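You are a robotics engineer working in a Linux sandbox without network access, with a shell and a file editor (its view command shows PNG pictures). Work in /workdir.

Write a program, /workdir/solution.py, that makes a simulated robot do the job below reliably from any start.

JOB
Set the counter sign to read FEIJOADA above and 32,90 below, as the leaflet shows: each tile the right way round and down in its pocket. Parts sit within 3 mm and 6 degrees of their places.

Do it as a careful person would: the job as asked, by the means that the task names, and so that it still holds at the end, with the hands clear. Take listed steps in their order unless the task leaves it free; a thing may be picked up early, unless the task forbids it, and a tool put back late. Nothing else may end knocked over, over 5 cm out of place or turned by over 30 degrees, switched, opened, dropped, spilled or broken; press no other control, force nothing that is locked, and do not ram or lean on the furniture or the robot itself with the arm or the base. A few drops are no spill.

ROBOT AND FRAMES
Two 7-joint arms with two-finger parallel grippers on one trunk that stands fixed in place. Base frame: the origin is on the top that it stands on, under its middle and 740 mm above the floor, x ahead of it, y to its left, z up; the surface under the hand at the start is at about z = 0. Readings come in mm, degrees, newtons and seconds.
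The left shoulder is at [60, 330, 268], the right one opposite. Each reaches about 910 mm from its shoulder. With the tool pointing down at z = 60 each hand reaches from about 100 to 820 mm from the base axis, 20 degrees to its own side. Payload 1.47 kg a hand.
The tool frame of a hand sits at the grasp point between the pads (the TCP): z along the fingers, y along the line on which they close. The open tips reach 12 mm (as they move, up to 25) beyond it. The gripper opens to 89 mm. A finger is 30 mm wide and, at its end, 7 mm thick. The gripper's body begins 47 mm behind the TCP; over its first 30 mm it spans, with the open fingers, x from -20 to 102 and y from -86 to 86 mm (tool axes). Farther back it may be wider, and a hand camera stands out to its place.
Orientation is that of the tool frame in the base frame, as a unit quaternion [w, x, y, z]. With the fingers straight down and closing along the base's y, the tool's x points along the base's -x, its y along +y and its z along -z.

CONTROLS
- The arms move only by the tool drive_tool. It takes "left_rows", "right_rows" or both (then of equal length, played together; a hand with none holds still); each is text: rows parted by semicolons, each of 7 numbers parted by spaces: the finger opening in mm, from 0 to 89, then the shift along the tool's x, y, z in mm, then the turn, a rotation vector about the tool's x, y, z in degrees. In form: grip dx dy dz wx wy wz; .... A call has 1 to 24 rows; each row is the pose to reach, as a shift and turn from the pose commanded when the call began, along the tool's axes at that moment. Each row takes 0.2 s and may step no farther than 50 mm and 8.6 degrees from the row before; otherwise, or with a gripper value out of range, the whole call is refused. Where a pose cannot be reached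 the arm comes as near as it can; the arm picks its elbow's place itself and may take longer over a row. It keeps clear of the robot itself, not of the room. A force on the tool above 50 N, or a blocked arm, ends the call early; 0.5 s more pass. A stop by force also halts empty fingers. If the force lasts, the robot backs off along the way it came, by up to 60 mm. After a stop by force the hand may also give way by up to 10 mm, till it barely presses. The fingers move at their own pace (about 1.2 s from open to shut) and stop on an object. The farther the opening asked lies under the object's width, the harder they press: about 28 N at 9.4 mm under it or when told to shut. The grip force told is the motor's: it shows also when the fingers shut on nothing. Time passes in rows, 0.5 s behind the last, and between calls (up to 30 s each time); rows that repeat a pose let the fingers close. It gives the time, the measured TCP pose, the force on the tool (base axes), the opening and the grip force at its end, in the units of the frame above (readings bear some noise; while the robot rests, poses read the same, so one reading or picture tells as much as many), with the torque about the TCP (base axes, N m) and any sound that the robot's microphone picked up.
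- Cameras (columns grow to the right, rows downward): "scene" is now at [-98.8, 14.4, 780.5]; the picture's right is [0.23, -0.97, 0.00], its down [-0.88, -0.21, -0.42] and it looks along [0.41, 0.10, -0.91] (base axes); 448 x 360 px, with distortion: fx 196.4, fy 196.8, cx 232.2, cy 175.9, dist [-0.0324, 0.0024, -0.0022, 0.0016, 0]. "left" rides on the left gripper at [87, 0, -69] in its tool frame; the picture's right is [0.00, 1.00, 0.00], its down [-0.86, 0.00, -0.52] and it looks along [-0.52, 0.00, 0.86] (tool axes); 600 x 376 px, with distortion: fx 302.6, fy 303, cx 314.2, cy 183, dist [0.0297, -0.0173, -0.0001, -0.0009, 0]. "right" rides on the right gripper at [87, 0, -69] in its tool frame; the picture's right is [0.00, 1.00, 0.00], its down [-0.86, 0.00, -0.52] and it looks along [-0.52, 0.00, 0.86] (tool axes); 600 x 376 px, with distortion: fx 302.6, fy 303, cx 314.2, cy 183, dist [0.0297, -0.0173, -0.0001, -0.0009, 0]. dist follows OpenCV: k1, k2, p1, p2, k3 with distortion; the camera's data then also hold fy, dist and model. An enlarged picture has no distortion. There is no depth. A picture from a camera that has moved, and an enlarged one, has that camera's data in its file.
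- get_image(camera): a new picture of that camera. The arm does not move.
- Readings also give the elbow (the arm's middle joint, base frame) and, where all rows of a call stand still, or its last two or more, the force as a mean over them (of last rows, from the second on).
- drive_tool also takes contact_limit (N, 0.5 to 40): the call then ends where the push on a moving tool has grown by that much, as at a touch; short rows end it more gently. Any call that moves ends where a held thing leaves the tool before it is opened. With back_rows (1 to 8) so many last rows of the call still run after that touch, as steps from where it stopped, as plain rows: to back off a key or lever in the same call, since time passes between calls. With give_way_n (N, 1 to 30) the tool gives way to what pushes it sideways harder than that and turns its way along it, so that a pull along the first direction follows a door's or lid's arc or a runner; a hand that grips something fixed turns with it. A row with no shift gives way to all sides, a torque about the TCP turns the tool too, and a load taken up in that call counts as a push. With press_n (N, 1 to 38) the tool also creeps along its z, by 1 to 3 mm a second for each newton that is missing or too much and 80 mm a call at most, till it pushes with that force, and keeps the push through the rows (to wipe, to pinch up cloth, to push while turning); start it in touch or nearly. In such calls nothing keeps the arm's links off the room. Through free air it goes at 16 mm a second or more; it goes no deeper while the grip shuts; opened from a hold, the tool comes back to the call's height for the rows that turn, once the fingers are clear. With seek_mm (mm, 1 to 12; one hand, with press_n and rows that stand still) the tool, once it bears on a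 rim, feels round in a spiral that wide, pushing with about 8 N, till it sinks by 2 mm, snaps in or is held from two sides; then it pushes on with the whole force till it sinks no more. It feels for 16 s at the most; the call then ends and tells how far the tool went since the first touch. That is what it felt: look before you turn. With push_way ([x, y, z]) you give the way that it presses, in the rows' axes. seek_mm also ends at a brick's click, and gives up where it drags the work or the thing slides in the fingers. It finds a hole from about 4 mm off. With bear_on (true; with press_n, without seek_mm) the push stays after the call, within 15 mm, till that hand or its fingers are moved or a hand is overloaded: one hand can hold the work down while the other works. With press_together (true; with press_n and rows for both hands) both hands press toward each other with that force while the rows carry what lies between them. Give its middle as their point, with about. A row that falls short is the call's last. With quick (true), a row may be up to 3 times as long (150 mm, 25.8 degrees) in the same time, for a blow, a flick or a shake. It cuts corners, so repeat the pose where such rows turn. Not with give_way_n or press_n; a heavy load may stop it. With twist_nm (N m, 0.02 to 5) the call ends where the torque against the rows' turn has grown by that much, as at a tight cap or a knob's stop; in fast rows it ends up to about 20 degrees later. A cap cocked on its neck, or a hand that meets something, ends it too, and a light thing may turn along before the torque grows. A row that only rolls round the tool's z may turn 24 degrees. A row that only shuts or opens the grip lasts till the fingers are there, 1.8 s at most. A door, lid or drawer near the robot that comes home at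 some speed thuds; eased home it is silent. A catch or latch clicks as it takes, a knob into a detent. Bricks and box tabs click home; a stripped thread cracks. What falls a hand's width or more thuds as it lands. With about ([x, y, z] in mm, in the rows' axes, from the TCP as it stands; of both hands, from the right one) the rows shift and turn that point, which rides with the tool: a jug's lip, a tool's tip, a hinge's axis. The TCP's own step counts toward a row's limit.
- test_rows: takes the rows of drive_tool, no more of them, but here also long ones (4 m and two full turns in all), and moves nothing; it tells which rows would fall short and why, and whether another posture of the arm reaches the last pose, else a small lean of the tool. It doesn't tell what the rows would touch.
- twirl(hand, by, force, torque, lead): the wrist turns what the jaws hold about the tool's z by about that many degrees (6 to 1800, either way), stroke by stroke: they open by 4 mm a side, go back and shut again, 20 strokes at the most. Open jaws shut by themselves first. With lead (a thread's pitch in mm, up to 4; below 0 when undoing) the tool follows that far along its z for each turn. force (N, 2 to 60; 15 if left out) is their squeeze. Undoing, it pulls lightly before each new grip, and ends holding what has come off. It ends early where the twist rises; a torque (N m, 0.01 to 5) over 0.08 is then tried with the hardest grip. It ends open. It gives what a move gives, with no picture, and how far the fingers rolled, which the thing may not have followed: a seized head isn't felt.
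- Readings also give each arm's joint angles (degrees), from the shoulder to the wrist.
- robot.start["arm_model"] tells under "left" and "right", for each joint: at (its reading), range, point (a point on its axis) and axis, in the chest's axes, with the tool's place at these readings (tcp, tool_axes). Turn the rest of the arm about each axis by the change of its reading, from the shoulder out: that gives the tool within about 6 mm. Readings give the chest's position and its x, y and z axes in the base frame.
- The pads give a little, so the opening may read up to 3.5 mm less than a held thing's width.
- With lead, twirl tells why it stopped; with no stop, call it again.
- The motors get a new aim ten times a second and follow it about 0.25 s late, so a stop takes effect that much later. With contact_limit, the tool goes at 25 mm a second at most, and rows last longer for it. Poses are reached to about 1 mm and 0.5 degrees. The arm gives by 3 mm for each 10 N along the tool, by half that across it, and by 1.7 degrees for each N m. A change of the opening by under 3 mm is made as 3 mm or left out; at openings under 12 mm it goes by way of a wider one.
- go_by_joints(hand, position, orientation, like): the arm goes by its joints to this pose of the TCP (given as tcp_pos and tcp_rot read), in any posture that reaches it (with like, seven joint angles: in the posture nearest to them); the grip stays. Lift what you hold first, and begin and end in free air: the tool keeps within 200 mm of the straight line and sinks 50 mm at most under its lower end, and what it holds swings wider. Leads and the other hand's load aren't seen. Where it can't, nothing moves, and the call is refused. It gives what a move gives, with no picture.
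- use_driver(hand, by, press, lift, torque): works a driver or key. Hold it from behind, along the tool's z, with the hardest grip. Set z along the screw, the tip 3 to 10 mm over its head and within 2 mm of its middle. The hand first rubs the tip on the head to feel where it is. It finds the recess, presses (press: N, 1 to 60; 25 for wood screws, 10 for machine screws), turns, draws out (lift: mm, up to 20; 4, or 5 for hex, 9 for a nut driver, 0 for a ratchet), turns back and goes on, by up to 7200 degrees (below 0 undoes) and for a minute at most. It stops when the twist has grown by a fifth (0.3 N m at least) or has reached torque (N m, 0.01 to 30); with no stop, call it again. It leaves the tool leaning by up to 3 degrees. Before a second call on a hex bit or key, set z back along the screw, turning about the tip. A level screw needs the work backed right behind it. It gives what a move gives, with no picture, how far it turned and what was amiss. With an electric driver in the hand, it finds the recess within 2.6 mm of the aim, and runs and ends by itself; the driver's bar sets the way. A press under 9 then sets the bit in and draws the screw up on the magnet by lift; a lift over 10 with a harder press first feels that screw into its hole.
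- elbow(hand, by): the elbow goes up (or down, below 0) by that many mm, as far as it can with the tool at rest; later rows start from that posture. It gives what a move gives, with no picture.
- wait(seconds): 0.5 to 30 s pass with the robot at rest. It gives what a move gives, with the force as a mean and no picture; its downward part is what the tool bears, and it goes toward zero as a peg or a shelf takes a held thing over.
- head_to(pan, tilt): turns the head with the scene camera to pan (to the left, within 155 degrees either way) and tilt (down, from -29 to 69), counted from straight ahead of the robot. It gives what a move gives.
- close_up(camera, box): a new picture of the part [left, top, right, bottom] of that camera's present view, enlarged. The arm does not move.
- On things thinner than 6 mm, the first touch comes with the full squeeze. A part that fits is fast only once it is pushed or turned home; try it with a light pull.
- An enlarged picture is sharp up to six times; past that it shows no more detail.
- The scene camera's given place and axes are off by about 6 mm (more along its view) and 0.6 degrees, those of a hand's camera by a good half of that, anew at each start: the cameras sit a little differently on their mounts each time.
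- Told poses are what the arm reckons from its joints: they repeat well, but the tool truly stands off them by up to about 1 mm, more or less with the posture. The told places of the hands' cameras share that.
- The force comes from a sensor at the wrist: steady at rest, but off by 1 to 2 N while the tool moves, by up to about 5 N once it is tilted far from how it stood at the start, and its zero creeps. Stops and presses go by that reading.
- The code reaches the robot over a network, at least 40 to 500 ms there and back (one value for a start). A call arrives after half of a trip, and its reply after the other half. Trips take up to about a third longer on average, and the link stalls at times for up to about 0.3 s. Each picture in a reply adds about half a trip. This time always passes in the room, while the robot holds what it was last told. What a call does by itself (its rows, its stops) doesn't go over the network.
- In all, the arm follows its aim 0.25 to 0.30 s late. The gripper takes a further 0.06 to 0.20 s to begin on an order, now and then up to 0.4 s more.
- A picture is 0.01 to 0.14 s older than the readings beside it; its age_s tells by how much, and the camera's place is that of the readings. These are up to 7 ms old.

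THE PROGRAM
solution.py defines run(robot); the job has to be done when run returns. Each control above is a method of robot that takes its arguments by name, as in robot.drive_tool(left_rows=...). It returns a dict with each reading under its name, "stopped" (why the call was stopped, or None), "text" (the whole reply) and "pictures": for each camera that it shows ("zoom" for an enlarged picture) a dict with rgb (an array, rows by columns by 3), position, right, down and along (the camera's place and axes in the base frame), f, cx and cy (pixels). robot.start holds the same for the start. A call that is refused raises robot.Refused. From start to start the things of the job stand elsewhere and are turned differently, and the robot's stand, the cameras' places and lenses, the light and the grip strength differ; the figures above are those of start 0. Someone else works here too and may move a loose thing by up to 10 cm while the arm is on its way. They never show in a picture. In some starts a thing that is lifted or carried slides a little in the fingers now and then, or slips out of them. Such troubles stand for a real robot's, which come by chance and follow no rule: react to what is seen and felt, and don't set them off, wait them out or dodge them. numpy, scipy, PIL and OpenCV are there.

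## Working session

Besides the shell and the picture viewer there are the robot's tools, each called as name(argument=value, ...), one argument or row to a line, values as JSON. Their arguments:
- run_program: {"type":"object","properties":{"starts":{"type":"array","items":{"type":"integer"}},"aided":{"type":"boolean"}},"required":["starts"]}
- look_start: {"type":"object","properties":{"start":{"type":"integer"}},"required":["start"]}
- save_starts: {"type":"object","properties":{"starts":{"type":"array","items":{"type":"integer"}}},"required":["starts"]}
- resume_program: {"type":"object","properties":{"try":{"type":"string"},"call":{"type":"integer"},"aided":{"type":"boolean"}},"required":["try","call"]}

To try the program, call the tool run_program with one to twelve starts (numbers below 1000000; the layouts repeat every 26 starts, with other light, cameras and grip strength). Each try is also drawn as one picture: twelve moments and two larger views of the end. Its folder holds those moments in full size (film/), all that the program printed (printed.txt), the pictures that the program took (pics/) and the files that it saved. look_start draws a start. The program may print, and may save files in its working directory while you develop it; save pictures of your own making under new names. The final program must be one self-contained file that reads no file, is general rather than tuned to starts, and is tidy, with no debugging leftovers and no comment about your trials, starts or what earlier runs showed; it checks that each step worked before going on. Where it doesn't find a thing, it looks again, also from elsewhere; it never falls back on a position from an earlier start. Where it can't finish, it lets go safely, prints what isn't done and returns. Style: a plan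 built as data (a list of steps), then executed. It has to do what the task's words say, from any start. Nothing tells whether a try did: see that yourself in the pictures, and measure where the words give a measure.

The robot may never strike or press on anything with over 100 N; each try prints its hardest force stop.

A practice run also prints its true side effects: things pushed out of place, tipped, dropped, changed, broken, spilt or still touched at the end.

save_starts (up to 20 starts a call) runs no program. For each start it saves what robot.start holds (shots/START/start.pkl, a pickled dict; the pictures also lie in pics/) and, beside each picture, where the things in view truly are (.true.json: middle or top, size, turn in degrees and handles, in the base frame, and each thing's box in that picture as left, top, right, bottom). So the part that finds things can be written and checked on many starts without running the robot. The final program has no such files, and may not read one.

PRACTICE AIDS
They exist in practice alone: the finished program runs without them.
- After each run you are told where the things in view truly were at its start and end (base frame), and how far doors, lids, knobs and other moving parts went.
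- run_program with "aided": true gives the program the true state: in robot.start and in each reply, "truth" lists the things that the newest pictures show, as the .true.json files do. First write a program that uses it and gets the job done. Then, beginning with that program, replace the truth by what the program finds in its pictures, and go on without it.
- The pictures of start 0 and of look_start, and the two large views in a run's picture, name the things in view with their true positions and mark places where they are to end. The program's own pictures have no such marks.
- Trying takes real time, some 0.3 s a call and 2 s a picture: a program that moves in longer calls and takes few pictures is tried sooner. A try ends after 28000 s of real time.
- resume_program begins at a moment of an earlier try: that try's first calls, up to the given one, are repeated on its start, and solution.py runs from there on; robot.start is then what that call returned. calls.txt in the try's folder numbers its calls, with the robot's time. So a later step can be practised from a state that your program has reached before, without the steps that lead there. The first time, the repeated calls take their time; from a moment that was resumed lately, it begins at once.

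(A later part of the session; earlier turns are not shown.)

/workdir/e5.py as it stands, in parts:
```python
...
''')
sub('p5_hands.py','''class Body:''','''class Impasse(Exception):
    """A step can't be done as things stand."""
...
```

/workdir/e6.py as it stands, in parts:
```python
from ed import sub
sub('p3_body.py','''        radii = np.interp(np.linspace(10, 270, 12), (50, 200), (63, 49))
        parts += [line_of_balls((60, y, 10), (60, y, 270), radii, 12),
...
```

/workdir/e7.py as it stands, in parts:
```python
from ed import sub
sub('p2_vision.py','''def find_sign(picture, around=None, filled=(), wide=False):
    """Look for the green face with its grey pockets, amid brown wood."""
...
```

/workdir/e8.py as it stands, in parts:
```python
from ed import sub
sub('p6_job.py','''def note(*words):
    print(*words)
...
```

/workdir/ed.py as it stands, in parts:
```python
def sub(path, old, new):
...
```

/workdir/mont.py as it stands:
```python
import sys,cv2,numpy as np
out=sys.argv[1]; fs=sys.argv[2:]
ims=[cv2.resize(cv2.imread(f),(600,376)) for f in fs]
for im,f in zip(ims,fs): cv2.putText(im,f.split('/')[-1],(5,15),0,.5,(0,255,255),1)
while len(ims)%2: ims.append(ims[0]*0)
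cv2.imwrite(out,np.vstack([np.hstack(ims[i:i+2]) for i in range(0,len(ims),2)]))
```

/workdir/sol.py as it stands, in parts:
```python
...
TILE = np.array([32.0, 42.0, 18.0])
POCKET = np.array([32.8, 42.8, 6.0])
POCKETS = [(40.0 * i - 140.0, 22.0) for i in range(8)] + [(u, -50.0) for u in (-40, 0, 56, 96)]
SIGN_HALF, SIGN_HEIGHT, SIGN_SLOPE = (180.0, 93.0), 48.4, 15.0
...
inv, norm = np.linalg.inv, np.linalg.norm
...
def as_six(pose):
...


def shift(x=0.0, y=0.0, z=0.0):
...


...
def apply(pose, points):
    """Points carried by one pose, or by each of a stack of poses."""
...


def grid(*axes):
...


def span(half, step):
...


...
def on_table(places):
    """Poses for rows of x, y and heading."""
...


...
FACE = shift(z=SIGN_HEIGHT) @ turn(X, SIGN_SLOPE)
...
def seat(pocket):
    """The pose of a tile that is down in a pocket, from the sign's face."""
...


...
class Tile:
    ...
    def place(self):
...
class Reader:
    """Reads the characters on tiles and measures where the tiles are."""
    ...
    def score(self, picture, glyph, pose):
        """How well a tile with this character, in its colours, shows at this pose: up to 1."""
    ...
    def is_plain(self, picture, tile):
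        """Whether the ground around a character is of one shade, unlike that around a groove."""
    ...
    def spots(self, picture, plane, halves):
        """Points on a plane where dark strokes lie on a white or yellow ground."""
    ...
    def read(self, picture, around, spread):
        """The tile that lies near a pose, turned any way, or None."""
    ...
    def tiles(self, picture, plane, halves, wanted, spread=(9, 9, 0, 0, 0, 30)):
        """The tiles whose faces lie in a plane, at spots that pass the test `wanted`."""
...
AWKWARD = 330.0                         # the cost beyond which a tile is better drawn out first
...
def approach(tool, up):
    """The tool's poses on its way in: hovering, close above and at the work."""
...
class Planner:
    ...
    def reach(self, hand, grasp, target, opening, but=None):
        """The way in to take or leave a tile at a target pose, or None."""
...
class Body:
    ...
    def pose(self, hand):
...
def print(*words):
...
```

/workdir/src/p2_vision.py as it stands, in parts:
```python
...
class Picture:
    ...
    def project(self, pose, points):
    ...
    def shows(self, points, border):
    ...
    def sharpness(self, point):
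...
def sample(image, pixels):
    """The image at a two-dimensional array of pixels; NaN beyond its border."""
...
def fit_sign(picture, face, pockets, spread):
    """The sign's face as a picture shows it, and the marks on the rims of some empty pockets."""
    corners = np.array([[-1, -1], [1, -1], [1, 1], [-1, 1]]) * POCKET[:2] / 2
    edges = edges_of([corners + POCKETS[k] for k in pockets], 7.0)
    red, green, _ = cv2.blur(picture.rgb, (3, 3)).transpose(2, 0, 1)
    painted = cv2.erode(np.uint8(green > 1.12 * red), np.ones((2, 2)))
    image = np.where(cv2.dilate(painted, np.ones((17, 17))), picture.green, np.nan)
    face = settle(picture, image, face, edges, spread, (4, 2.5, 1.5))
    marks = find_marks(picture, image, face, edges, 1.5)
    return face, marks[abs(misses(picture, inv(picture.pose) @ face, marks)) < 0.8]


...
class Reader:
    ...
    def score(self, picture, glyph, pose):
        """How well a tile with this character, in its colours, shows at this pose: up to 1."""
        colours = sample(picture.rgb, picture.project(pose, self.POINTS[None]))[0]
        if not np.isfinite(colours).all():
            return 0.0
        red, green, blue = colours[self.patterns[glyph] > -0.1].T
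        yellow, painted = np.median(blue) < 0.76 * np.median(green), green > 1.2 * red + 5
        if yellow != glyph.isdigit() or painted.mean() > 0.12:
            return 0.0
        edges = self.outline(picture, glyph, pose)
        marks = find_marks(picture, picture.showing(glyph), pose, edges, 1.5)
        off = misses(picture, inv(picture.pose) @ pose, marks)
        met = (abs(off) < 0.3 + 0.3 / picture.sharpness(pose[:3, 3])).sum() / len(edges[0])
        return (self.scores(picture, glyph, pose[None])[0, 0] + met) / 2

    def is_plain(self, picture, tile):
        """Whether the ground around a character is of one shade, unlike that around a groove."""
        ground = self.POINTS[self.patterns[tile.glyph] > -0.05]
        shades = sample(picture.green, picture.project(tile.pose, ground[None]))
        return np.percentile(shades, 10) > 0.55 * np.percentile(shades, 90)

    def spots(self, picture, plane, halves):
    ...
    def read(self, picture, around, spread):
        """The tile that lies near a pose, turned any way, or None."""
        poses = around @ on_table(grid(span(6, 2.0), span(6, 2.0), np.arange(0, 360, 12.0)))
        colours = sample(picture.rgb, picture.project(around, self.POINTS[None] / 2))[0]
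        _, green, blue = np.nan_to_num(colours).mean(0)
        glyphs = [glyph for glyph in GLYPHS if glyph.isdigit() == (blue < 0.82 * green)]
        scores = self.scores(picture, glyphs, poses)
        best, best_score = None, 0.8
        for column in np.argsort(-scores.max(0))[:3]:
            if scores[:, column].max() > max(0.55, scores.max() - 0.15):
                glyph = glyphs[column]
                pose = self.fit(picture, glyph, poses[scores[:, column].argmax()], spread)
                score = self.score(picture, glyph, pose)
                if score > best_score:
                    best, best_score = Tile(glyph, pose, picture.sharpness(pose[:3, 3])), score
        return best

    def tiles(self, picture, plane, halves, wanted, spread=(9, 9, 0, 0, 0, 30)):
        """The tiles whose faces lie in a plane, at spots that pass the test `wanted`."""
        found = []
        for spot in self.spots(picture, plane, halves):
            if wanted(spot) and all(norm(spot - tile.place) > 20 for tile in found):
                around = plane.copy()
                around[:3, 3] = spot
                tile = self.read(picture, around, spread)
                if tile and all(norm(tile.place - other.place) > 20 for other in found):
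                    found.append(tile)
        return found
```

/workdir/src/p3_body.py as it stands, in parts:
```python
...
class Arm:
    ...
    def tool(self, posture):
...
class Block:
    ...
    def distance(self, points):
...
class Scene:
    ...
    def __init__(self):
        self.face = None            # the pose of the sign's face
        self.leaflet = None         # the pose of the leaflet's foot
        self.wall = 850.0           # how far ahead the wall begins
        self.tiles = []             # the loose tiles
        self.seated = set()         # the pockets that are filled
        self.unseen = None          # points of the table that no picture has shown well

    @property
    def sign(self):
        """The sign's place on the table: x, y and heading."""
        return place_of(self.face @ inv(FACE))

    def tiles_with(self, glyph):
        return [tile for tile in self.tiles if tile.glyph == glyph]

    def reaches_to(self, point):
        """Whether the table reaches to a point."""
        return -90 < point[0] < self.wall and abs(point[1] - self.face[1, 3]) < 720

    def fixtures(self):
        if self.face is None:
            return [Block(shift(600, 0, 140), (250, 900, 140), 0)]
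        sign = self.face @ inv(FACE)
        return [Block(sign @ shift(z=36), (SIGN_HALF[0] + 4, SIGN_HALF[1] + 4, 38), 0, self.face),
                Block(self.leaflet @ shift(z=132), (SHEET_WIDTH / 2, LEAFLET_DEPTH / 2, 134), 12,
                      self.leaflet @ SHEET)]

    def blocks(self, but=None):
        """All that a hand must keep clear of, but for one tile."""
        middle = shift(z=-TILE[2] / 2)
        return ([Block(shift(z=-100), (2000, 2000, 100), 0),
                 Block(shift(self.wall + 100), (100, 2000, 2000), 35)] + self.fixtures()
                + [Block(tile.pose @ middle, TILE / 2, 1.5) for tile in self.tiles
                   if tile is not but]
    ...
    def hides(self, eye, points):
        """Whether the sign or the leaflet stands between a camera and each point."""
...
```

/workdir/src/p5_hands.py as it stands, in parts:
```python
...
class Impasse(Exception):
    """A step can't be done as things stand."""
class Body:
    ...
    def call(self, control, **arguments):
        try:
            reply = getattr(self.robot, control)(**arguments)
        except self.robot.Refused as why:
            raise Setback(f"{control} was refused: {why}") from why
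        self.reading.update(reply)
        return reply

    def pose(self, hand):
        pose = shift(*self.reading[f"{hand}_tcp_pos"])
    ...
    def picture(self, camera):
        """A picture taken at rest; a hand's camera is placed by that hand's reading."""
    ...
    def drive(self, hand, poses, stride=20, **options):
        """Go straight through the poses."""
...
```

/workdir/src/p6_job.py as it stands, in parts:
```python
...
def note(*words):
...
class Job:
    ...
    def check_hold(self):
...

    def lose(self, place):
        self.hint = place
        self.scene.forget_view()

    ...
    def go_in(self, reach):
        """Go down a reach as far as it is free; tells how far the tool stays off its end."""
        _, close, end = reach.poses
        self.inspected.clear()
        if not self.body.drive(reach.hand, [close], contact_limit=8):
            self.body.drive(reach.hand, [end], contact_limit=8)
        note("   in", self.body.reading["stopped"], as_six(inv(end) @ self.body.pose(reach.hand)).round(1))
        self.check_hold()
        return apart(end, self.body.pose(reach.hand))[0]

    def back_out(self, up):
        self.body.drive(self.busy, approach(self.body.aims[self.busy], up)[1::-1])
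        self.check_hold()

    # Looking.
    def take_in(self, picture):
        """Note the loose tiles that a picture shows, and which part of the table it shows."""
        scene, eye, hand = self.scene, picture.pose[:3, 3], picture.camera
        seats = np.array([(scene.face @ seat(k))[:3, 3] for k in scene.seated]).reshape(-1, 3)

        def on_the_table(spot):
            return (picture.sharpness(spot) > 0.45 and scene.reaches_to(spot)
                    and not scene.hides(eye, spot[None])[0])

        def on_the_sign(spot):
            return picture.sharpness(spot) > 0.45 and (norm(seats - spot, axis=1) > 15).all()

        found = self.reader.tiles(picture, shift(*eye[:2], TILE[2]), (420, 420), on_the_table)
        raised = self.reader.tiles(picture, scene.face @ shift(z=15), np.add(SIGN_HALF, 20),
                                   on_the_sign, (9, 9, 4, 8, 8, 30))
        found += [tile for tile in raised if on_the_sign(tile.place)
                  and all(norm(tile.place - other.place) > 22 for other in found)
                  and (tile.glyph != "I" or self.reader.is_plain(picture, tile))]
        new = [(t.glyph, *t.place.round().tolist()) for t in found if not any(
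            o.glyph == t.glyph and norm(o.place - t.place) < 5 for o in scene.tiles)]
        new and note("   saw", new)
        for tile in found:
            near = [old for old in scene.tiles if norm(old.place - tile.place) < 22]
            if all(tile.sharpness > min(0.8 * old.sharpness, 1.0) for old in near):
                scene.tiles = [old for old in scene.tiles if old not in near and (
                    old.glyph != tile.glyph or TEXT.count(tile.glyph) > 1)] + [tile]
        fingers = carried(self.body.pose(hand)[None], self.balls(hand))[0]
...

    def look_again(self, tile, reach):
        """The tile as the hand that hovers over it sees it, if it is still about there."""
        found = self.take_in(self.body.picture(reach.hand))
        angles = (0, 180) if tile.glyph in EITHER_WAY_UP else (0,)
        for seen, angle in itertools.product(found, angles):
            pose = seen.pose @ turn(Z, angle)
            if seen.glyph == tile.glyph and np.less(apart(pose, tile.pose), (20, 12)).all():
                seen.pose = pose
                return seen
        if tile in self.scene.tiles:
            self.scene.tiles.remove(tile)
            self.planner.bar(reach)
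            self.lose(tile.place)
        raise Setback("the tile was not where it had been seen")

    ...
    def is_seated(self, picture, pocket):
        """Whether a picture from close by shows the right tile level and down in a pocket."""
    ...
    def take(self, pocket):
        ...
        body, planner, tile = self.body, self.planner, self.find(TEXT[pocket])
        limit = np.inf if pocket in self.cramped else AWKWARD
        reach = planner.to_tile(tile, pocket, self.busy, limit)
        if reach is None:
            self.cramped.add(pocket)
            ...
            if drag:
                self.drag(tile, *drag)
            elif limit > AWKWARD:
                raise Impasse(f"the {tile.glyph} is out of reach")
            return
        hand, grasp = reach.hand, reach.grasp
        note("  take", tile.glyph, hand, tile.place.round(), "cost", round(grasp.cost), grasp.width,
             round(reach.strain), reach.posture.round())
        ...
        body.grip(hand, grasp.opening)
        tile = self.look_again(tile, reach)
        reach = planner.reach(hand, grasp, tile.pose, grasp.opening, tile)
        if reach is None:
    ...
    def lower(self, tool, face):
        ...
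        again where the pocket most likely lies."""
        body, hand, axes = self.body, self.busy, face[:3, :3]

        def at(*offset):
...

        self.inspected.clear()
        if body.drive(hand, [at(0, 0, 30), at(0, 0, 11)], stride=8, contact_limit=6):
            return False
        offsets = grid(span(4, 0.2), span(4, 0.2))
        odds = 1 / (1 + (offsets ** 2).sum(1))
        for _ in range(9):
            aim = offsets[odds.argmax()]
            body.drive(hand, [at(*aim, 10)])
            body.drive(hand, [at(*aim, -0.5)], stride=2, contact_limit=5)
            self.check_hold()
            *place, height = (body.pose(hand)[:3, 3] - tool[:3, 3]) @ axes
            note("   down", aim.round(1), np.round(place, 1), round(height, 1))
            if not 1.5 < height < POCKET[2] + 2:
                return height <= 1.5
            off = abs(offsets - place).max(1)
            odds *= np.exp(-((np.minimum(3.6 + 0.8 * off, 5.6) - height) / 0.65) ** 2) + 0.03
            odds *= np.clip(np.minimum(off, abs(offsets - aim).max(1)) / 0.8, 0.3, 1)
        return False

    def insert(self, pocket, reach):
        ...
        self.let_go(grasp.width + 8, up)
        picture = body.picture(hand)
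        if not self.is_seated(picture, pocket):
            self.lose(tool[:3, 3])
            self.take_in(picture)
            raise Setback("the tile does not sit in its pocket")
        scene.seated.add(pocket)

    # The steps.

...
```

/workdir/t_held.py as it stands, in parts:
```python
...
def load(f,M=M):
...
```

```bash
cd /workdir; grep -h calibrated runs/020_start27/log.txt;  grep -E "held|sign \[|down \[0. 0.\]|seated|insert" runs/020_start27/log.txt | head -70 | cut -c1-100
```

```text
calibrated right [306.01 250.44 -89.63] [-2.98 -0.23  3.56 -0.42  0.3   0.07] [231, 240, 233] 0.31
calibrated left [307.05 250.35 -90.62] [-1.08 -0.77  5.25  0.13 -0.06  0.  ] [234, 240, 234] 0.4
  insert 76 [  3. -62. -27. 176. -26.  51.  91.]
   held F [-0.45 -0.13  1.36 -0.02  0.22 -0.05] [0.92 0.93] -1.0
   sign [ 0.41 -2.09 -1.25 -0.22] 101
   down [0. 0.] [0.9 0.3] 6.5
   held F [-0.06 -0.25 -0.18 -0.06  0.07  0.  ] [0.96 0.96] -1.0
  insert 94 [ 13. -67. -37. 175. -38.  57. -80.]
   held F [ 0.24  0.43  1.43  0.03 -0.42 -0.06] [0.9  0.91] 1.0
   sign [0.67 1.32 0.28 0.05] 50
   down [0. 0.] [ 0.2 -0.3] 4.7
   seated F [-1.4 -0.2 -0.9 -0.1  0.9 -0.2] 0.98
  insert 98 [ 23. -70. -35. 176. -41.  60. -68.]
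   held E [ 0.29  0.12  1.35  0.11 -0.11  0.05] [0.88 0.89] 1.0
   sign [0.08 0.46 0.28 0.09] 72
   down [0. 0.] [ 0.3 -0.5] 0.4
   seated E [-1.   0.3 -0.7  0.   0.9 -0.1] 0.98
  insert 98 [ 35. -70. -34. 176. -43.  61. -55.]
   held I [-0.93 -0.05  1.24 -0.07 -0.32  0.06] [0.89 0.9 ] -1.0
   sign [0.35 0.55 0.02 0.01] 92
   down [0. 0.] [ 0.  -0.2] 5.6
   seated I [-0.9 -0.4 -0.3 -0.3  2.3  0.4] 1.0
  insert 74 [ 35. -61. -22. 176. -31.  53. -52.]
   held J [-1.44  0.39  0.43  0.01 -0.14 -0.02] [0.92 0.92] 1.0
   sign [-0.12  0.18  0.27 -0.07] 104
   down [0. 0.] [0.1 0.2] 6.3
   seated J [-0.1 -0.5 -0.6  1.1  0.9  0.1] 0.99
  insert 35 [ 27. -53.   0. 174.  -9.  45. -58.]
   held O [-0.2   0.11  1.43  0.07 -0.3   0.03] [0.91 0.91] 1.0
   sign [-0.32  0.01  0.07 -0.  ] 118
   down [0. 0.] [ 0.2 -0. ] 5.7
   seated O [-1.2 -0.5 -0.6  0.1  0.4  0.6] 0.99
  insert 26 [ 34. -45.   1. 171. -11.  43. -48.]
   held A [-0.91  0.37  0.84  0.06 -0.1   0.02] [0.89 0.89] 1.0
   sign [ 0.35  0.57 -0.13 -0.05] 112
   down [0. 0.] [-0.3  0.1] 6.2
   seated A [-1.1 -0.6 -1.1  0.7  0.6 -0.1] 0.99
  insert 14 [ 41. -37.   2. 166. -14.  40. -39.]
   held D [ 0.03  0.23  1.36  0.01 -0.07 -0.04] [0.91 0.92] 1.0
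   sign [ 0.4   0.01 -0.01  0.  ] 86
   down [0. 0.] [-0.5 -0.9] 4.7
   seated D [-0.9 -0.1 -1.2  0.5 -0.2 -0.1] 0.99
  insert 13 [ 46. -30.   2. 161. -16.  39. -32.]
   held A [0.6  0.16 1.61 0.05 0.56 0.05] [0.9  0.89] 1.0
   sign [-0.23  0.3  -0.43  0.  ] 53
   down [0. 0.] [ 0.3 -0.3] 6.0
   held A [-0.02 -0.06 -0.26  0.01  0.07 -0.  ] [0.93 0.93] 1.0
  insert 13 [ 46. -30.   2. 161. -16.  39. -32.]
   held A [-1.19  0.32  1.07 -0.04  0.18 -0.07] [0.89 0.89] 1.0
   sign [ 0.07 -0.01 -0.12  0.  ] 54
   down [0. 0.] [-0.6 -0.7] 1.2
   seated A [-0.7  0.4 -0.7  0.   0.8  0.3] 0.99
  insert 68 [ 51. -44.   5. 172. -27.  71. 160.]
   held 3 [-0.04  0.08 -0.34  0.02  0.03 -0.04] [0.98 0.98] -0.87
   sign [-0.21 -1.2   0.42  0.07] 34
   down [0. 0.] [ 0.3 -0.4] 4.6
   seated 3 [-0.7 -0.3 -0.8  0.2 -0.4 -0.1] 1.0
  insert 16 [ 81.  19.  -6. 115. -18.  29.  -1.]
   held 2 [ 0.71 -0.11 -0.72 -0.03  0.62  0.06] [0.98 0.98] -0.97
   sign [-1.43 -1.72 -0.04  0.9 ] 32
   down [0. 0.] [0.4 0.6] -0.0
   seated 2 [-0.1  0.6 -1.7 -1.3  1.8  0.1] 0.98
  insert 76 [124.  12. -45. 139.  45.   0. -58.]
   held 9 [-0.02  0.08 -0.32  0.   -0.09  0.  ] [0.94 0.95] -0.87
   sign [-0.13 -0.31  0.08  0.1 ] 14
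   down [0. 0.] [ 0.2 -0.4] -0.5
   seated 9 [-0.1 -0.6 -1.6  0.1 -2.1  0.3] 0.98
  insert 44 [ 54. -51.   1. 176. -15.  48. -26.]
   held 0 [-0.02  0.02  1.33 -0.04  0.18 -0.02] [0.97 0.97] 1.0
   sign [ 1.37  1.91  0.04 -0.18] 20
   down [0. 0.] [-0.1 -0.3] 6.0
   held 0 [-0.09  0.1  -0.33 -0.02  0.14 -0.02] [0.97 0.97] 1.0
```

```bash
cd /workdir; awk '$2>268 && $2<290' runs/020_start38/calls.txt; ls runs/020_start38/pics/*.png | sed 's/.*pics\///' | tr '\n' ' '; sed -n 124,175p runs/020_start38/log.txt | cut -c1-220
```

```text
137 268.9 s drive_tool
138 270.2 s go_by_joints
139 272.4 s go_by_joints
140 272.6 s test_rows
141 273.9 s wait
142 274.1 s get_image
143 277.6 s drive_tool
144 278.7 s drive_tool
145 280.0 s drive_tool
146 282.9 s go_by_joints
147 285.8 s go_by_joints
148 287.2 s drive_tool
149 288.4 s wait
150 288.8 s get_image
000_left.png 000_right.png 000_scene.png 011_scene.png 017_right.png 021_right.png 027_right.png 037_left.png 043_left.png 046_left.png 065_right.png 070_right.png 077_right.png 087_right.png 100_right.png 107_right.png 118_right.png 126_right.png 132_right.png 141_right.png 158_right.png 167_left.png 177_left.png 186_left.png 189_left.png 193_left.png 196_left.png 199_left.png 203_left.png 207_left.png 213_left.png 218_left.png 229_right.png 239_right.png 246_right.png 250_right.png 257_right.png 265_right.png 273_right.png 278_right.png 288_right.png 295_right.png 300_right.png 311_right.png 318_right.png 326_right.png 334_right.png 344_right.png 350_right.png 360_right.png 380_right.png 393_right.png 403_right.png 408_right.png 416_right.png 434_right.png 440_right.png 450_right.png 472_right.png 481_left.png 489_left.png 501_left.png 507_left.png 516_left.png 526_left.png 529_left.png 534_left.png 537_left.png 540_left.png 543_left.png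    down [ 0.6 -0.2] [0.5 0.1] 3.7
   down [-0.2  0.4] [-0.5 -0.4] 4.6
   down [0.8 0.6] [0.7 0.7] 3.1
   down [0.8 0.8] [0.9 1. ] 3.3
   down [0.8 0.8] [0.8 0.6] -0.8
   seated 3 [ 0.5 -0.1 -1.1  0.3 -0.3 -0. ] 1.0
  take 2 right [ 442. -213.   18.] cost 0 42.0 0 [  17.   -2.    0.  141.   -0.   41. -153.]
   in None [ 0.2 -0.   0.3 -0.1  0.   0.1]
  insert 15 [ 71.  -5.  -0. 141. -22.  41.  -3.]
   held 2 [ 0.53 -0.17  0.52 -0.07  0.19  0.03] [0.96 0.97] -1.0
   sign [-3.55 -0.27 -0.01 -0.11] 14
   down [0. 0.] [-0.2  0.5] 5.7
   down [ 0.  -1.8] [-0.2 -1.9] 5.9
   down [2.4 0. ] [ 3.3 -0.1] 5.1
   down [2.2 1.6] [1.9 1.7] 5.6
   down [ 2.4 -1.8] [ 2.6 -1.6] 5.6
   down [-2.6  0. ] [-3.1 -0.1] 5.6
   down [-0.4  2.8] [-0.9  3.1] 5.8
   down [4.  1.8] [4.5 0.9] -0.5
   seated 2 [ 4.8  0.6 -1.3 -1.2  1.1 -0.2] 1.0
  take 9 left [ 175. -177.   18.] cost 0 42.0 0 [ 77.  18.  -0. 115.   0.  47.   4.]
   in None [ 0.5  0.2 -0.2  0.2  0.   0.2]
  insert 14 [ 67. -13.   1. 150. -22.  40.  -5.]
   held 9 [ 0.11 -0.2   0.02  0.01  0.23  0.  ] [0.96 0.96] 1.0
   sign [ 3.74 -0.08 -0.13  0.21] 40
   down [0. 0.] [-0.2 -0.2] 4.2
   down [0.8 0. ] [1.9 0.3] 6.0
   down [-1.  0.] [-1.   0.1] -0.1
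   seated 9 [-1.4 -0.1 -1.3 -0.   1.2  0.5] 0.98
  take 0 left [406. 482.  18.] cost 0 42.0 0 [-24.  -6.  -0. 146.   0.  40. -14.]
   in None [ 0.  -0.3 -0.1  0.  -0.2 -0.2]
  insert 15 [ 71.  -5.  -0. 141. -22.  41.  -2.]
   held 0 [ 0.56 -0.29 -1.48  0.04  0.38  0.02] [0.97 0.97] 1.0
   sign [ 0.09  0.43  0.17 -0.32] 21
   down [0. 0.] [0.5 0.4] 4.7
   down [-0.8  0. ] [-0.5 -0.3] 0.2
   seated 0 [-1.2 -0.1 -1.1  0.5  0.6 -0.3] 1.0
   locate [303.23699429  49.7640035  -90.52730768] [306.23699429  49.7640035  -90.02730768] 0.9361313691176871
   sign [-0. -0. -0.  0.] 0
  inspect 11 90
   seated E [-6. -6. -0. -0. -0.  0.] 0.0
   seated J [-0.   1.5  0.  -0.  -0.   0. ] 0.0
   seated O [-1.1 -0.5 -1.4  0.1 -0.2  0.4] 0.98
   seated A [ 0.1 -0.  -0.9 -0.5  1.4  0.3] 0.98
   seated D [-0.3  0.  -2.3 -0.2 -0.1  0.2] 0.98
   seated A [ 0.4 -0.1 -0.4  0.3 -0.8  0.5] 0.72
   seated 3 [-6. -6. -0. -0. -0.  0.] 0.0
   seated 2 [-0.3 -0.3 -1.3  0.2 -0.5  0.7] 0.0
   seated 9 [-0.5 -0.3 -0.9  0.6  0.6  0.4] 0.97
   seated 0 [-0.3 -0.4 -1.2  0.2 -1.2  0.3] 1.0
  inspect 1 90
   seated F [-0.3 -0.9 -0.7  2.2 -0.3  0.3] 0.99
```

```bash
cd /workdir; python3 mont.py view/m.png runs/020_start38/pics/{158_right,167_left,177_left,218_left,450_right,440_right}.png
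```

```text
(no output)
```

View /workdir/view/m.png

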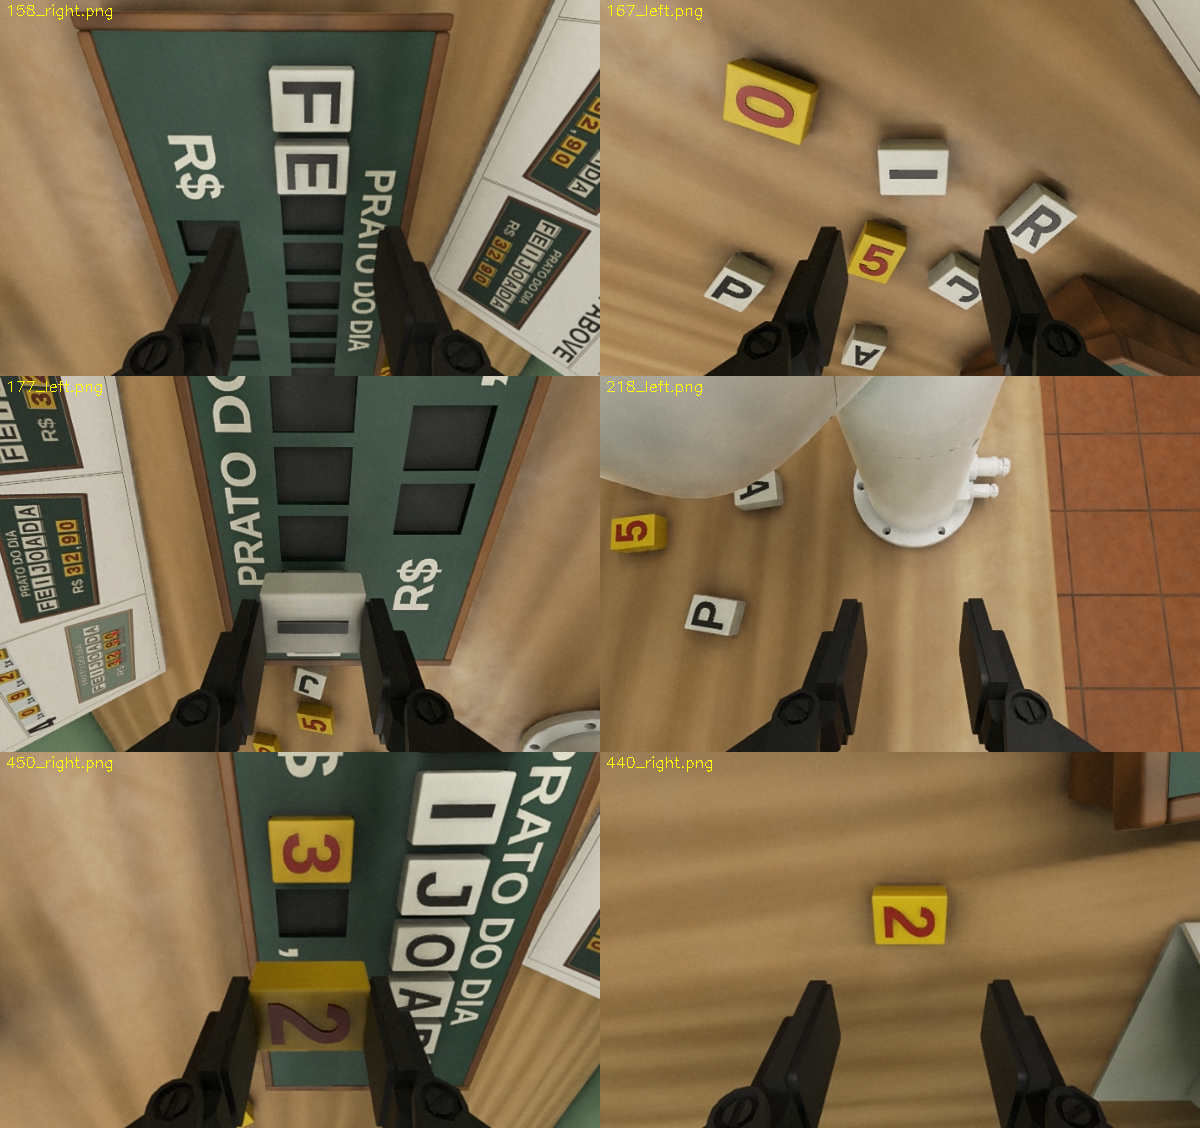

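```bash
cd /workdir; cat > t_lib.py <<'EOF'
from t_held import *
import re,os
def logof(r):
    f=f'runs/{r}/log.txt'
    return open(f if os.path.exists(f) else f'runs/{r}/printed.txt').read()
def calib(r):
    t=logof(r); M={h:np.array(m.split(),float) for h,m in re.findall(r'calibrated (\w+) \[[^\]]*\] \[([^\]]*)\]',t)}
    return M,np.array(re.findall(r'calibrated \w+ \[([^\]]*)\]',t)[-1].split(),float)
def pic(r,n):
    return load(glob.glob(f'runs/{r}/pics/{n:03d}_*t.png')[0],calib(r)[0])
EOF
python3 - <<'EOF'
from t_lib import *
r='020_start38'; M,s=calib(r); face=on_table(s)@FACE; rd=Reader()
for n in (186,189):
    p=pic(r,n); sp=rd.spots(p,face@shift(z=15),np.add(SIGN_HALF,20)); print(apply(inv(face),sp).round())
    a=face@seat(2)@shift(z=3); t=rd.read(p,a,(9,9,4,8,8,30)); print(t and (t.glyph,as_six(inv(face@seat(2))@t.pose),rd.score(p,'I',t.pose),rd.is_plain(p,t)))
for n in (229,239,246,250,257,265,273):
    p=pic(r,n); print(n,p.pose[:3,3].round(),[(t.glyph,t.place.round(),round(rd.score(p,t.glyph,t.pose),2),rd.is_plain(p,t)) for t in rd.tiles(p,shift(530,190,18),(60,60),lambda s:True)])
EOF
python3 mont.py view/m.png runs/020_start38/pics/{186_left,265_right}.png runs/019_start6/pics/0{5,6}*t.png; ls runs/019_start6/pics/0{5,6}*t.png
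```

```text
[[-142.   26.   15.]
 [-116.   24.   15.]
 [ -96.  -43.   15.]
 [ -81.   24.   15.]
 [ -42.  -60.   15.]
 [ -32.   66.   15.]
 [   1.  -60.   15.]
 [  25.   66.   15.]
 [  58.  -57.   15.]
 [  63.   68.   15.]
 [ -12.   12.   15.]
 [  27.   38.   15.]
 [  66.   33.   15.]
 [ 103.   38.   15.]]
('I', array([  0.75,   0.46,  -0.04,   2.82, -10.09,   0.46]), np.float64(0.9895789308681758), np.True_)
[[-87. -42.  15.]
 [-80.  24.  15.]
 [-29.  66.  15.]
 [ 30.  66.  15.]
 [ 54. -60.  15.]
 [ 55.  66.  15.]
 [ 94. -60.  15.]
 [-51. -39.  15.]
 [-32. -60.  15.]
 [  9.  66.  15.]
 [ 60.  66.  15.]
 [147.  30.  15.]]
('I', array([ 0.69,  0.12, -0.38,  4.2 , -6.46, -1.39]), np.float64(0.9927040853640381), np.True_)
229 [  15. -205.  265.] []
239 [ 555. -286.  264.] []
246 [ 370. -127.  299.] []
250 [ 618. -165.  343.] [('I', array([529., 181.,  18.]), np.float64(0.8), np.True_), ('I', array([535., 214.,  18.]), np.float64(0.82), np.True_)]
257 [259. 322. 170.] []
265 [287. 155. 213.] []
273 [287. 155. 213.] []
runs/019_start6/pics/056_right.png
runs/019_start6/pics/068_right.png
```

View /workdir/view/m.png

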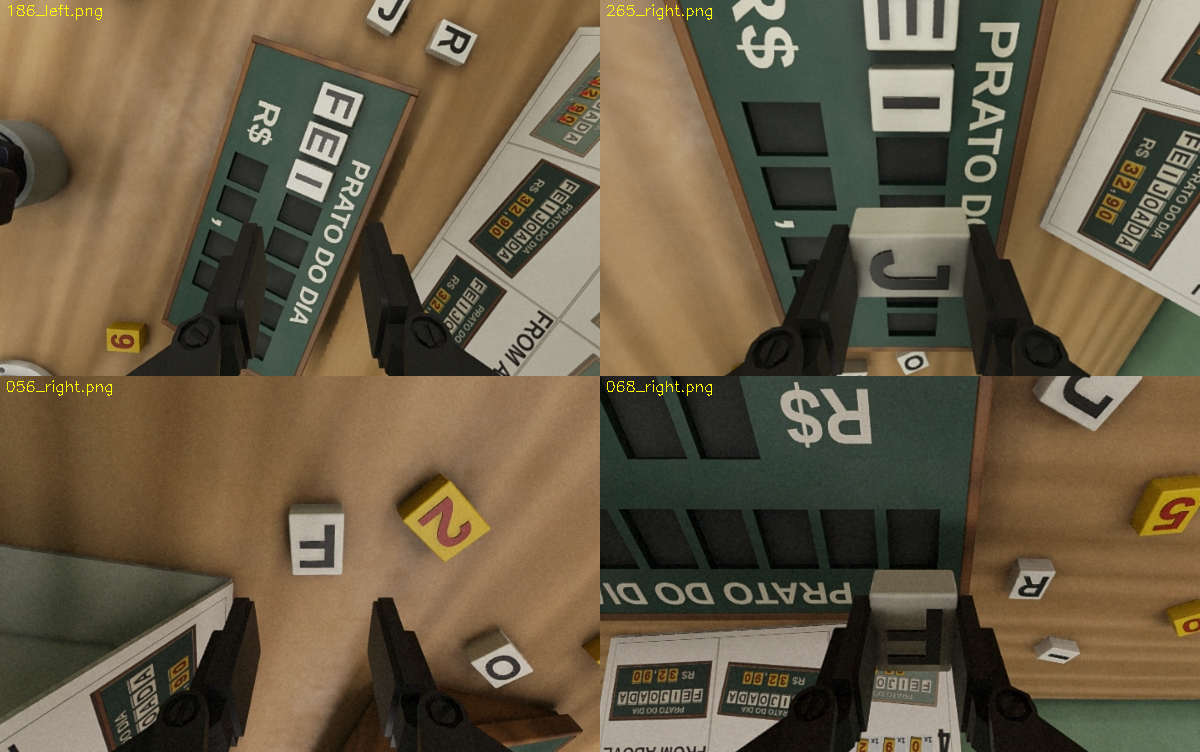

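```bash
cd /workdir; cat > t_low.py <<'EOF'
from t_lib import *
# sequences of touches with the place where the tile went in
S=[]
for r in sorted(os.listdir('runs')):
    if r<'015': continue
    try: t=logof(r)
    except Exception: continue
    for blk in t.split('  insert')[1:]:
        d=[np.array((a+' '+b+' '+c).split(),float) for a,b,c in re.findall(r'   down \[([^\]]*)\] \[([^\]]*)\] (\S+)',blk)]
        if d: S.append((r,np.array(d)))
print(len(S),np.bincount([len(d) for _,d in S]))
ok=[(r,d) for r,d in S if d[-1,4]<1.6]
print('final',np.percentile([d[-1,4] for _,d in ok],[0,5,50,95,100]),'rim',np.percentile(np.concatenate([d[:-1,4] for _,d in ok]),[0,1,5,50,95,100]))
print('final place',np.percentile([abs(d[-1,2:4]).max() for _,d in ok],[50,75,90,97,100]))
E=np.vstack([d[:,2:4]-d[:,:2] for _,d in S]); print('place-aim',E.std(0))
P=np.vstack([np.c_[abs(d[:-1,2:4]-d[-1,2:4]).max(1),d[:-1,4]] for r,d in ok if 'start27' not in r])
for lo in np.arange(0,4,.4):
    m=(P[:,0]>=lo)&(P[:,0]<lo+.4)
    if m.any(): print(round(lo,1),m.sum(),P[m,1].mean().round(2),P[m,1].std().round(2))
for r in sorted({r for r,_ in ok}):
    Q=np.vstack([np.c_[abs(d[:-1,2:4]-d[-1,2:4]).max(1),d[:-1,4]] for q,d in ok if q==r]); e=Q[:,1]-np.minimum(3.6+.8*Q[:,0],5.6)
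    len(e) and print(r,len(e),e.mean().round(2),e.std().round(2),end=' | ')
EOF
python3 t_low.py
```

```text
201 [  0 113  17  29  15  15   6   1   1   4]
final [-0.9 -0.8 -0.2  0.4  1.4] rim [2.5  2.83 3.2  4.2  6.2  6.6 ]
final place [0.5  0.8  1.1  1.82 4.5 ]
place-aim [0.39 0.38]
0.0 14 3.42 0.42
0.4 68 3.81 0.43
0.8 63 4.14 0.49
1.2 31 4.63 0.37
1.6 5 4.64 0.42
2.0 4 5.55 0.05
2.4 9 5.53 0.23
2.8 1 6.0 0.0
3.2 3 5.53 0.05
3.6 1 5.5 0.0Traceback (most recent call last):
  File "/workdir/t_low.py", line 22, in <module>
    len(e) and print(r,len(e),e.mean().round(2),e.std().round(2),end=' | ')
               ~~~~~^^^^^^^^^^^^^^^^^^^^^^^^^^^^^^^^^^^^^^^^^^^^^^^^^^^^^^^
TypeError: print() got an unexpected keyword argument 'end'
```

```bash
cd /workdir; cat > t_sim.py <<'EOF'
import numpy as np,cv2
from sol import grid,span
offsets=grid(span(4.5,.25),span(4.5,.25)); n=int(len(offsets)**.5)
def trial(rng,mode,true,bias):
    lifts=span(2,.25)[:,None] if mode['b'] else np.zeros((1,1))
    odds=np.exp(-(lifts/max(mode['b'],1e-3))**2)/(1+(offsets**2).sum(1))**mode['p']
    for k in range(25):
        o=odds.sum(0)
        if mode['blur']: o=cv2.GaussianBlur(o.reshape(n,n),(0,0),mode['blur']).ravel()
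        aim=offsets[o.argmax()]; place=aim+rng.normal(0,.39,2); off=abs(place-true).max()
        if off<rng.uniform(.3,.75): return k+1
        h=min(3.35+.85*off,5.6)+bias+rng.normal(0,.33)
        off=abs(offsets-place).max(1)
        odds=odds*(np.exp(-((np.minimum(mode['h']+.85*off,5.6)+lifts-h)/mode['s'])**2)+.03)
        odds*=np.clip((np.minimum(off,abs(offsets-aim).max(1)) if mode['a'] else off)/.8,mode['c'],1)
    return 26
for name,mode in dict(old=dict(b=0,p=1,blur=0,h=3.6,s=.65,a=1,c=.3),b=dict(b=1,p=1,blur=0,h=3.4,s=.6,a=1,c=.3),b2=dict(b=1,p=1.5,blur=0,h=3.4,s=.6,a=0,c=.2),bl=dict(b=1,p=1.5,blur=1.5,h=3.4,s=.6,a=0,c=.2),b3=dict(b=1,p=1.5,blur=0,h=3.4,s=.6,a=1,c=.4)).items():
    out=[]
    for so,sb in ((.6,.3),(.8,1.0),(2.2,.3)):
        rng=np.random.default_rng(1); r=np.array([trial(rng,mode,np.clip(rng.normal(0,so,2),-4,4),rng.normal(0,sb)) for _ in range(400)])
        out.append(f'{r.mean():.1f} >9:{(r>9).mean():.2f} >14:{(r>14).mean():.2f}')
    print(name,' | '.join(out))
EOF
sed -i 's/^from sol import grid,span/from sol import grid,span/' t_sim.py; python3 t_sim.py
```

```text
old 4.1 >9:0.07 >14:0.02 | 9.2 >9:0.30 >14:0.26 | 8.2 >9:0.34 >14:0.10
b 3.4 >9:0.04 >14:0.01 | 4.2 >9:0.07 >14:0.01 | 8.3 >9:0.36 >14:0.09
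b2 3.4 >9:0.03 >14:0.01 | 4.6 >9:0.07 >14:0.02 | 9.8 >9:0.46 >14:0.18
bl 3.1 >9:0.03 >14:0.00 | 4.1 >9:0.06 >14:0.01 | 8.9 >9:0.39 >14:0.13
b3 3.6 >9:0.03 >14:0.00 | 4.3 >9:0.08 >14:0.01 | 8.3 >9:0.33 >14:0.09
```

```bash
cd /workdir; cp -r src src_v2; cat > e9.py <<'EOF'
from ed import sub
# rim marks only between dark pockets and paint
sub('p2_vision.py','''    image = np.where(cv2.dilate(painted, np.ones((17, 17))), picture.green, np.nan)
''','''    tiles = red > 1.2 * np.median(np.r_[green[painted > 0], 60])
    image = np.where(cv2.dilate(painted, np.ones((17, 17))) & ~tiles, picture.green, np.nan)
''')
sub('p2_vision.py','''        """How well a tile with this character, in its colours, shows at this pose: up to 1."""
        colours = sample(picture.rgb, picture.project(pose, self.POINTS[None]))[0]
        if not np.isfinite(colours).all():
            return 0.0
        red, green, blue = colours[self.patterns[glyph] > -0.1].T
        yellow, painted = np.median(blue) < 0.76 * np.median(green), green > 1.2 * red + 5
        if yellow != glyph.isdigit() or painted.mean() > 0.12:
            return 0.0
        edges''','''        """How well this character shows at this pose: up to 1."""
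        if not picture.shows(apply(pose, self.POINTS), 0).all():
            return 0.0
        edges''')
sub('p2_vision.py','''    def is_plain(self, picture, tile):
        """Whether the ground around a character is of one shade, unlike that around a groove."""
        ground = self.POINTS[self.patterns[tile.glyph] > -0.05]
        shades = sample(picture.green, picture.project(tile.pose, ground[None]))
        return np.percentile(shades, 10) > 0.55 * np.percentile(shades, 90)
''','''    def is_tile(self, picture, glyph, pose):
        """Whether the ground around a character has the colour of its tile. Around an I it must
        also be of one shade, unlike that around a groove."""
        ground = self.POINTS[self.patterns[glyph] > -0.07]
        red, green, blue = sample(picture.rgb, picture.project(pose, ground[None]))[0].T
        yellow, painted = np.median(blue) < 0.76 * np.median(green), green > 1.2 * red + 5
        plain = np.percentile(green, 10) > 0.55 * np.percentile(green, 90)
        return yellow == glyph.isdigit() and painted.mean() < 0.12 and (plain or glyph != "I")
''')
sub('p2_vision.py','''                if score > best_score:
''','''                if score > best_score and self.is_tile(picture, glyph, pose):
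''')
sub('p2_vision.py','''    def tiles(self, picture, plane, halves, wanted, spread=(9, 9, 0, 0, 0, 30)):
        """The tiles whose faces lie in a plane, at spots that pass the test `wanted`."""
        found = []
        for spot in self.spots(picture, plane, halves):
            if wanted(spot) and all(norm(spot - tile.place) > 20 for tile in found):
''','''    def tiles(self, picture, plane, spots, spread):
        """The tiles whose faces lie in a plane, near some spots."""
        found = []
        for spot in spots:
            if picture.sharpness(spot) > 0.45 and all(
                    norm(spot - tile.place) > 20 for tile in found):
''')
sub('p6_job.py','''        seats = np.array([(scene.face @ seat(k))[:3, 3] for k in scene.seated]).reshape(-1, 3)

        def on_the_table(spot):
            return (picture.sharpness(spot) > 0.45 and scene.reaches_to(spot)
                    and not scene.hides(eye, spot[None])[0])

        def on_the_sign(spot):
            return picture.sharpness(spot) > 0.45 and (norm(seats - spot, axis=1) > 15).all()

        found = self.reader.tiles(picture, shift(*eye[:2], TILE[2]), (420, 420), on_the_table)
        raised = self.reader.tiles(picture, scene.face @ shift(z=15), np.add(SIGN_HALF, 20),
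                                   on_the_sign, (9, 9, 4, 8, 8, 30))
        found += [tile for tile in raised if on_the_sign(tile.place)
                  and all(norm(tile.place - other.place) > 22 for other in found)
                  and (tile.glyph != "I" or self.reader.is_plain(picture, tile))]
''','''        table, sign = shift(*eye[:2], TILE[2]), scene.face @ shift(z=15)
        spots = self.reader.spots(picture, table, (420, 420))
        found = self.reader.tiles(picture, table, spots[scene.on_view(eye, spots)],
                                  (9, 9, 0, 0, 0, 30))
        spots = np.vstack([self.reader.spots(picture, sign, np.add(SIGN_HALF, 20)), scene.seats])
        raised = self.reader.tiles(picture, sign, filter(scene.is_vacant, spots),
                                   (9, 9, 4, 8, 8, 30))
        found += [tile for tile in raised if scene.is_vacant(tile.place)
                  and all(norm(tile.place - other.place) > 22 for other in found)]
''')
sub('p3_body.py','''    def reaches_to(self, point):
        """Whether the table reaches to a point."""
        return -90 < point[0] < self.wall and abs(point[1] - self.face[1, 3]) < 720
''','''    @property
    def seats(self):
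        """Where the face of the tile in each pocket lies."""
        return np.array([(self.face @ seat(k))[:3, 3] for k in range(len(POCKETS))])

    def is_vacant(self, point):
        """Whether a point is away from the tiles that are set."""
        return (norm(self.seats[list(self.seated)] - point, axis=1) > 15).all()

    def fill(self, pocket):
        self.seated.add(pocket)
        self.tiles = [tile for tile in self.tiles if self.is_vacant(tile.place)]

    def on_view(self, eye, points):
        """Whether each point is over the open table, and a camera has a free view of it."""
        x, y, _ = points.T
        return ((-90 < x) & (x < self.wall) & (abs(y - self.face[1, 3]) < 720)
                & (self.fixtures()[1].distance(points) > -4) & ~self.hides(eye, points))
''')
sub('p6_job.py','''    def lose(self, place):''','''    def drive(self, poses, **options):
        """Take the busy hand straight through the poses; tells why it was stopped, or None."""
        stopped = self.body.drive(self.busy, poses, **options)
        self.check_hold()
        return stopped

    def lose(self, place):''')
sub('p6_job.py','''        if not self.body.drive(reach.hand, [close], contact_limit=8):
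            self.body.drive(reach.hand, [end], contact_limit=8)
        note("   in", self.body.reading["stopped"], as_six(inv(end) @ self.body.pose(reach.hand)).round(1))
        self.check_hold()
''','''        if not self.drive([close], contact_limit=8):
            self.drive([end], contact_limit=8)
        note("   in", bool(self.body.reading["stopped"]), as_six(inv(end) @ self.body.pose(reach.hand)).round(1))
''')
sub('p6_job.py','''        self.body.drive(self.busy, approach(self.body.aims[self.busy], up)[1::-1])
        self.check_hold()
''','''        self.drive(approach(self.body.aims[self.busy], up)[1::-1])
''')
sub('p6_job.py','''    def look_again(self, tile, reach):
        """The tile as the hand that hovers over it sees it, if it is still about there."""
        found = self.take_in(self.body.picture(reach.hand))
''','''    def look_again(self, picture, tile, reach):
        """The tile as the hand that hovers over it sees it, if it is still about there."""
        found = self.take_in(picture)
''')
sub('p6_job.py','''        tile = self.look_again(tile, reach)
''','''        picture = body.picture(hand)
        if self.is_seated(picture, pocket):
            self.scene.fill(pocket)
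            return
        tile = self.look_again(picture, tile, reach)
''')
sub('p6_job.py','''        scene.seated.add(pocket)

    # The steps.''','''        scene.fill(pocket)

    # The steps.''')
sub('p6_job.py','''            elif limit > AWKWARD:
                raise Impasse(f"the {tile.glyph} is out of reach")
''','''            elif limit > AWKWARD:
                self.scene.tiles.remove(tile)
                self.hint = None
                raise Impasse(f"the {tile.glyph} is out of reach")
''')
sub('p6_job.py','''        if body.drive(hand, [at(0, 0, 30), at(0, 0, 11)], stride=8, contact_limit=6):
            return False
        offsets = grid(span(4, 0.2), span(4, 0.2))
        odds = 1 / (1 + (offsets ** 2).sum(1))
        for _ in range(9):
            aim = offsets[odds.argmax()]
            body.drive(hand, [at(*aim, 10)])
            body.drive(hand, [at(*aim, -0.5)], stride=2, contact_limit=5)
            self.check_hold()
            *place, height = (body.pose(hand)[:3, 3] - tool[:3, 3]) @ axes
            note("   down", aim.round(1), np.round(place, 1), round(height, 1))
            if not 1.5 < height < POCKET[2] + 2:
                return height <= 1.5
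            off = abs(offsets - place).max(1)
            odds *= np.exp(-((np.minimum(3.6 + 0.8 * off, 5.6) - height) / 0.65) ** 2) + 0.03
''','''        if self.drive([at(0, 0, 30), at(0, 0, 12)], stride=8, contact_limit=6):
            return False
        offsets, lifts = grid(span(4.5, 0.25), span(4.5, 0.25)), span(2, 0.25)[:, None]
        odds = np.exp(-lifts ** 2) / (1 + (offsets ** 2).sum(1))
        for _ in range(14):
            aim = offsets[odds.sum(0).argmax()]
            self.drive([at(*aim, 11)])
            self.drive([at(*aim, -0.5)], stride=2, contact_limit=5)
            *place, height = (self.body.pose(self.busy)[:3, 3] - tool[:3, 3]) @ axes
            note("   down", aim.round(1), np.round(place, 1), round(height, 1))
            if not 2 < height < POCKET[2] + 3:
                return height <= 2
            off = abs(offsets - place).max(1)
            rim = np.minimum(3.4 + 0.85 * off, 5.6) + lifts
            odds *= np.exp(-((rim - height) / 0.6) ** 2) + 0.03
''')
sub('p6_job.py','''        body, hand, axes = self.body, self.busy, face[:3, :3]
''','''        axes = face[:3, :3]
''')
sub('p5_hands.py','''        self.reading.update(reply)
''','''        self.reading.update(reply)
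        if reply.get("stopped") and "as was asked" not in reply["stopped"]: note("   STOPPED", control, self.reading["clock"], reply["stopped"][:150])
        if control == "get_image": note("   pic", self.reading["clock"], arguments["camera"])
''')
EOF
python3 e9.py; python3 build.py final; cat t_vis.py | head -40
```

```text
from sol import *
import pickle,time,sys
L=pickle.load(open('layouts.pkl','rb')); rd=Reader()
for s in map(int,sys.argv[1:]):
    l=L[s]; S=pickle.load(open(l['dir']+'/shots.pkl','rb')); t0=time.time()
    pics=[Picture(p,p['cam'],np.zeros(6)) for p in S if p['tag'] in ('front','outer','scenez')]
    sc=[Picture(p,p['cam'],np.zeros(6)) for p in S if p['tag']=='scene'][0]
    sg,a=find_sign(sc); lf,b=find_leaflet(sc,sg); e=sg-l['sign']
    t1=time.time(); seen=set(); bad=[]; worst=0;wy=0; mins=1
    for p in pics:
        for t in rd.tiles(p,shift(320,0,18),(440,900),lambda s:True):
            d=[np.hypot(t.place[0]-u[1],t.place[1]-u[2]) for u in l['tiles']]; k=int(np.argmin(d)); u=l['tiles'][k]
            m=180 if t.glyph in 'IO0' else 360
            dy=(np.degrees(np.arctan2(t.pose[1,0],t.pose[0,0]))-u[3]+m/2)%m-m/2
            if d[k]>25 or u[0]!=t.glyph or abs(dy)>6: bad.append((p.data['tag'],t.glyph,u[0],t.place[:2].round().tolist(),round(dy),round(float(rd.score(p,t.glyph,t.pose)),2)))
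            else: seen.add(k); worst=max(worst,d[k]); wy=max(wy,abs(dy)); mins=min(mins,rd.score(p,t.glyph,t.pose))
    print(s,'sign',e.round(1),round(a,2),'leaf',(lf-l['leaflet']-e*[1,1,0]).round(),round(b,2),'miss',[u[:3] for k,u in enumerate(l['tiles']) if k not in seen],'bad',bad,f'{worst:.0f}mm {wy:.1f}deg {mins:.2f} t {t1-t0:.1f} {time.time()-t1:.1f}',flush=True)
```

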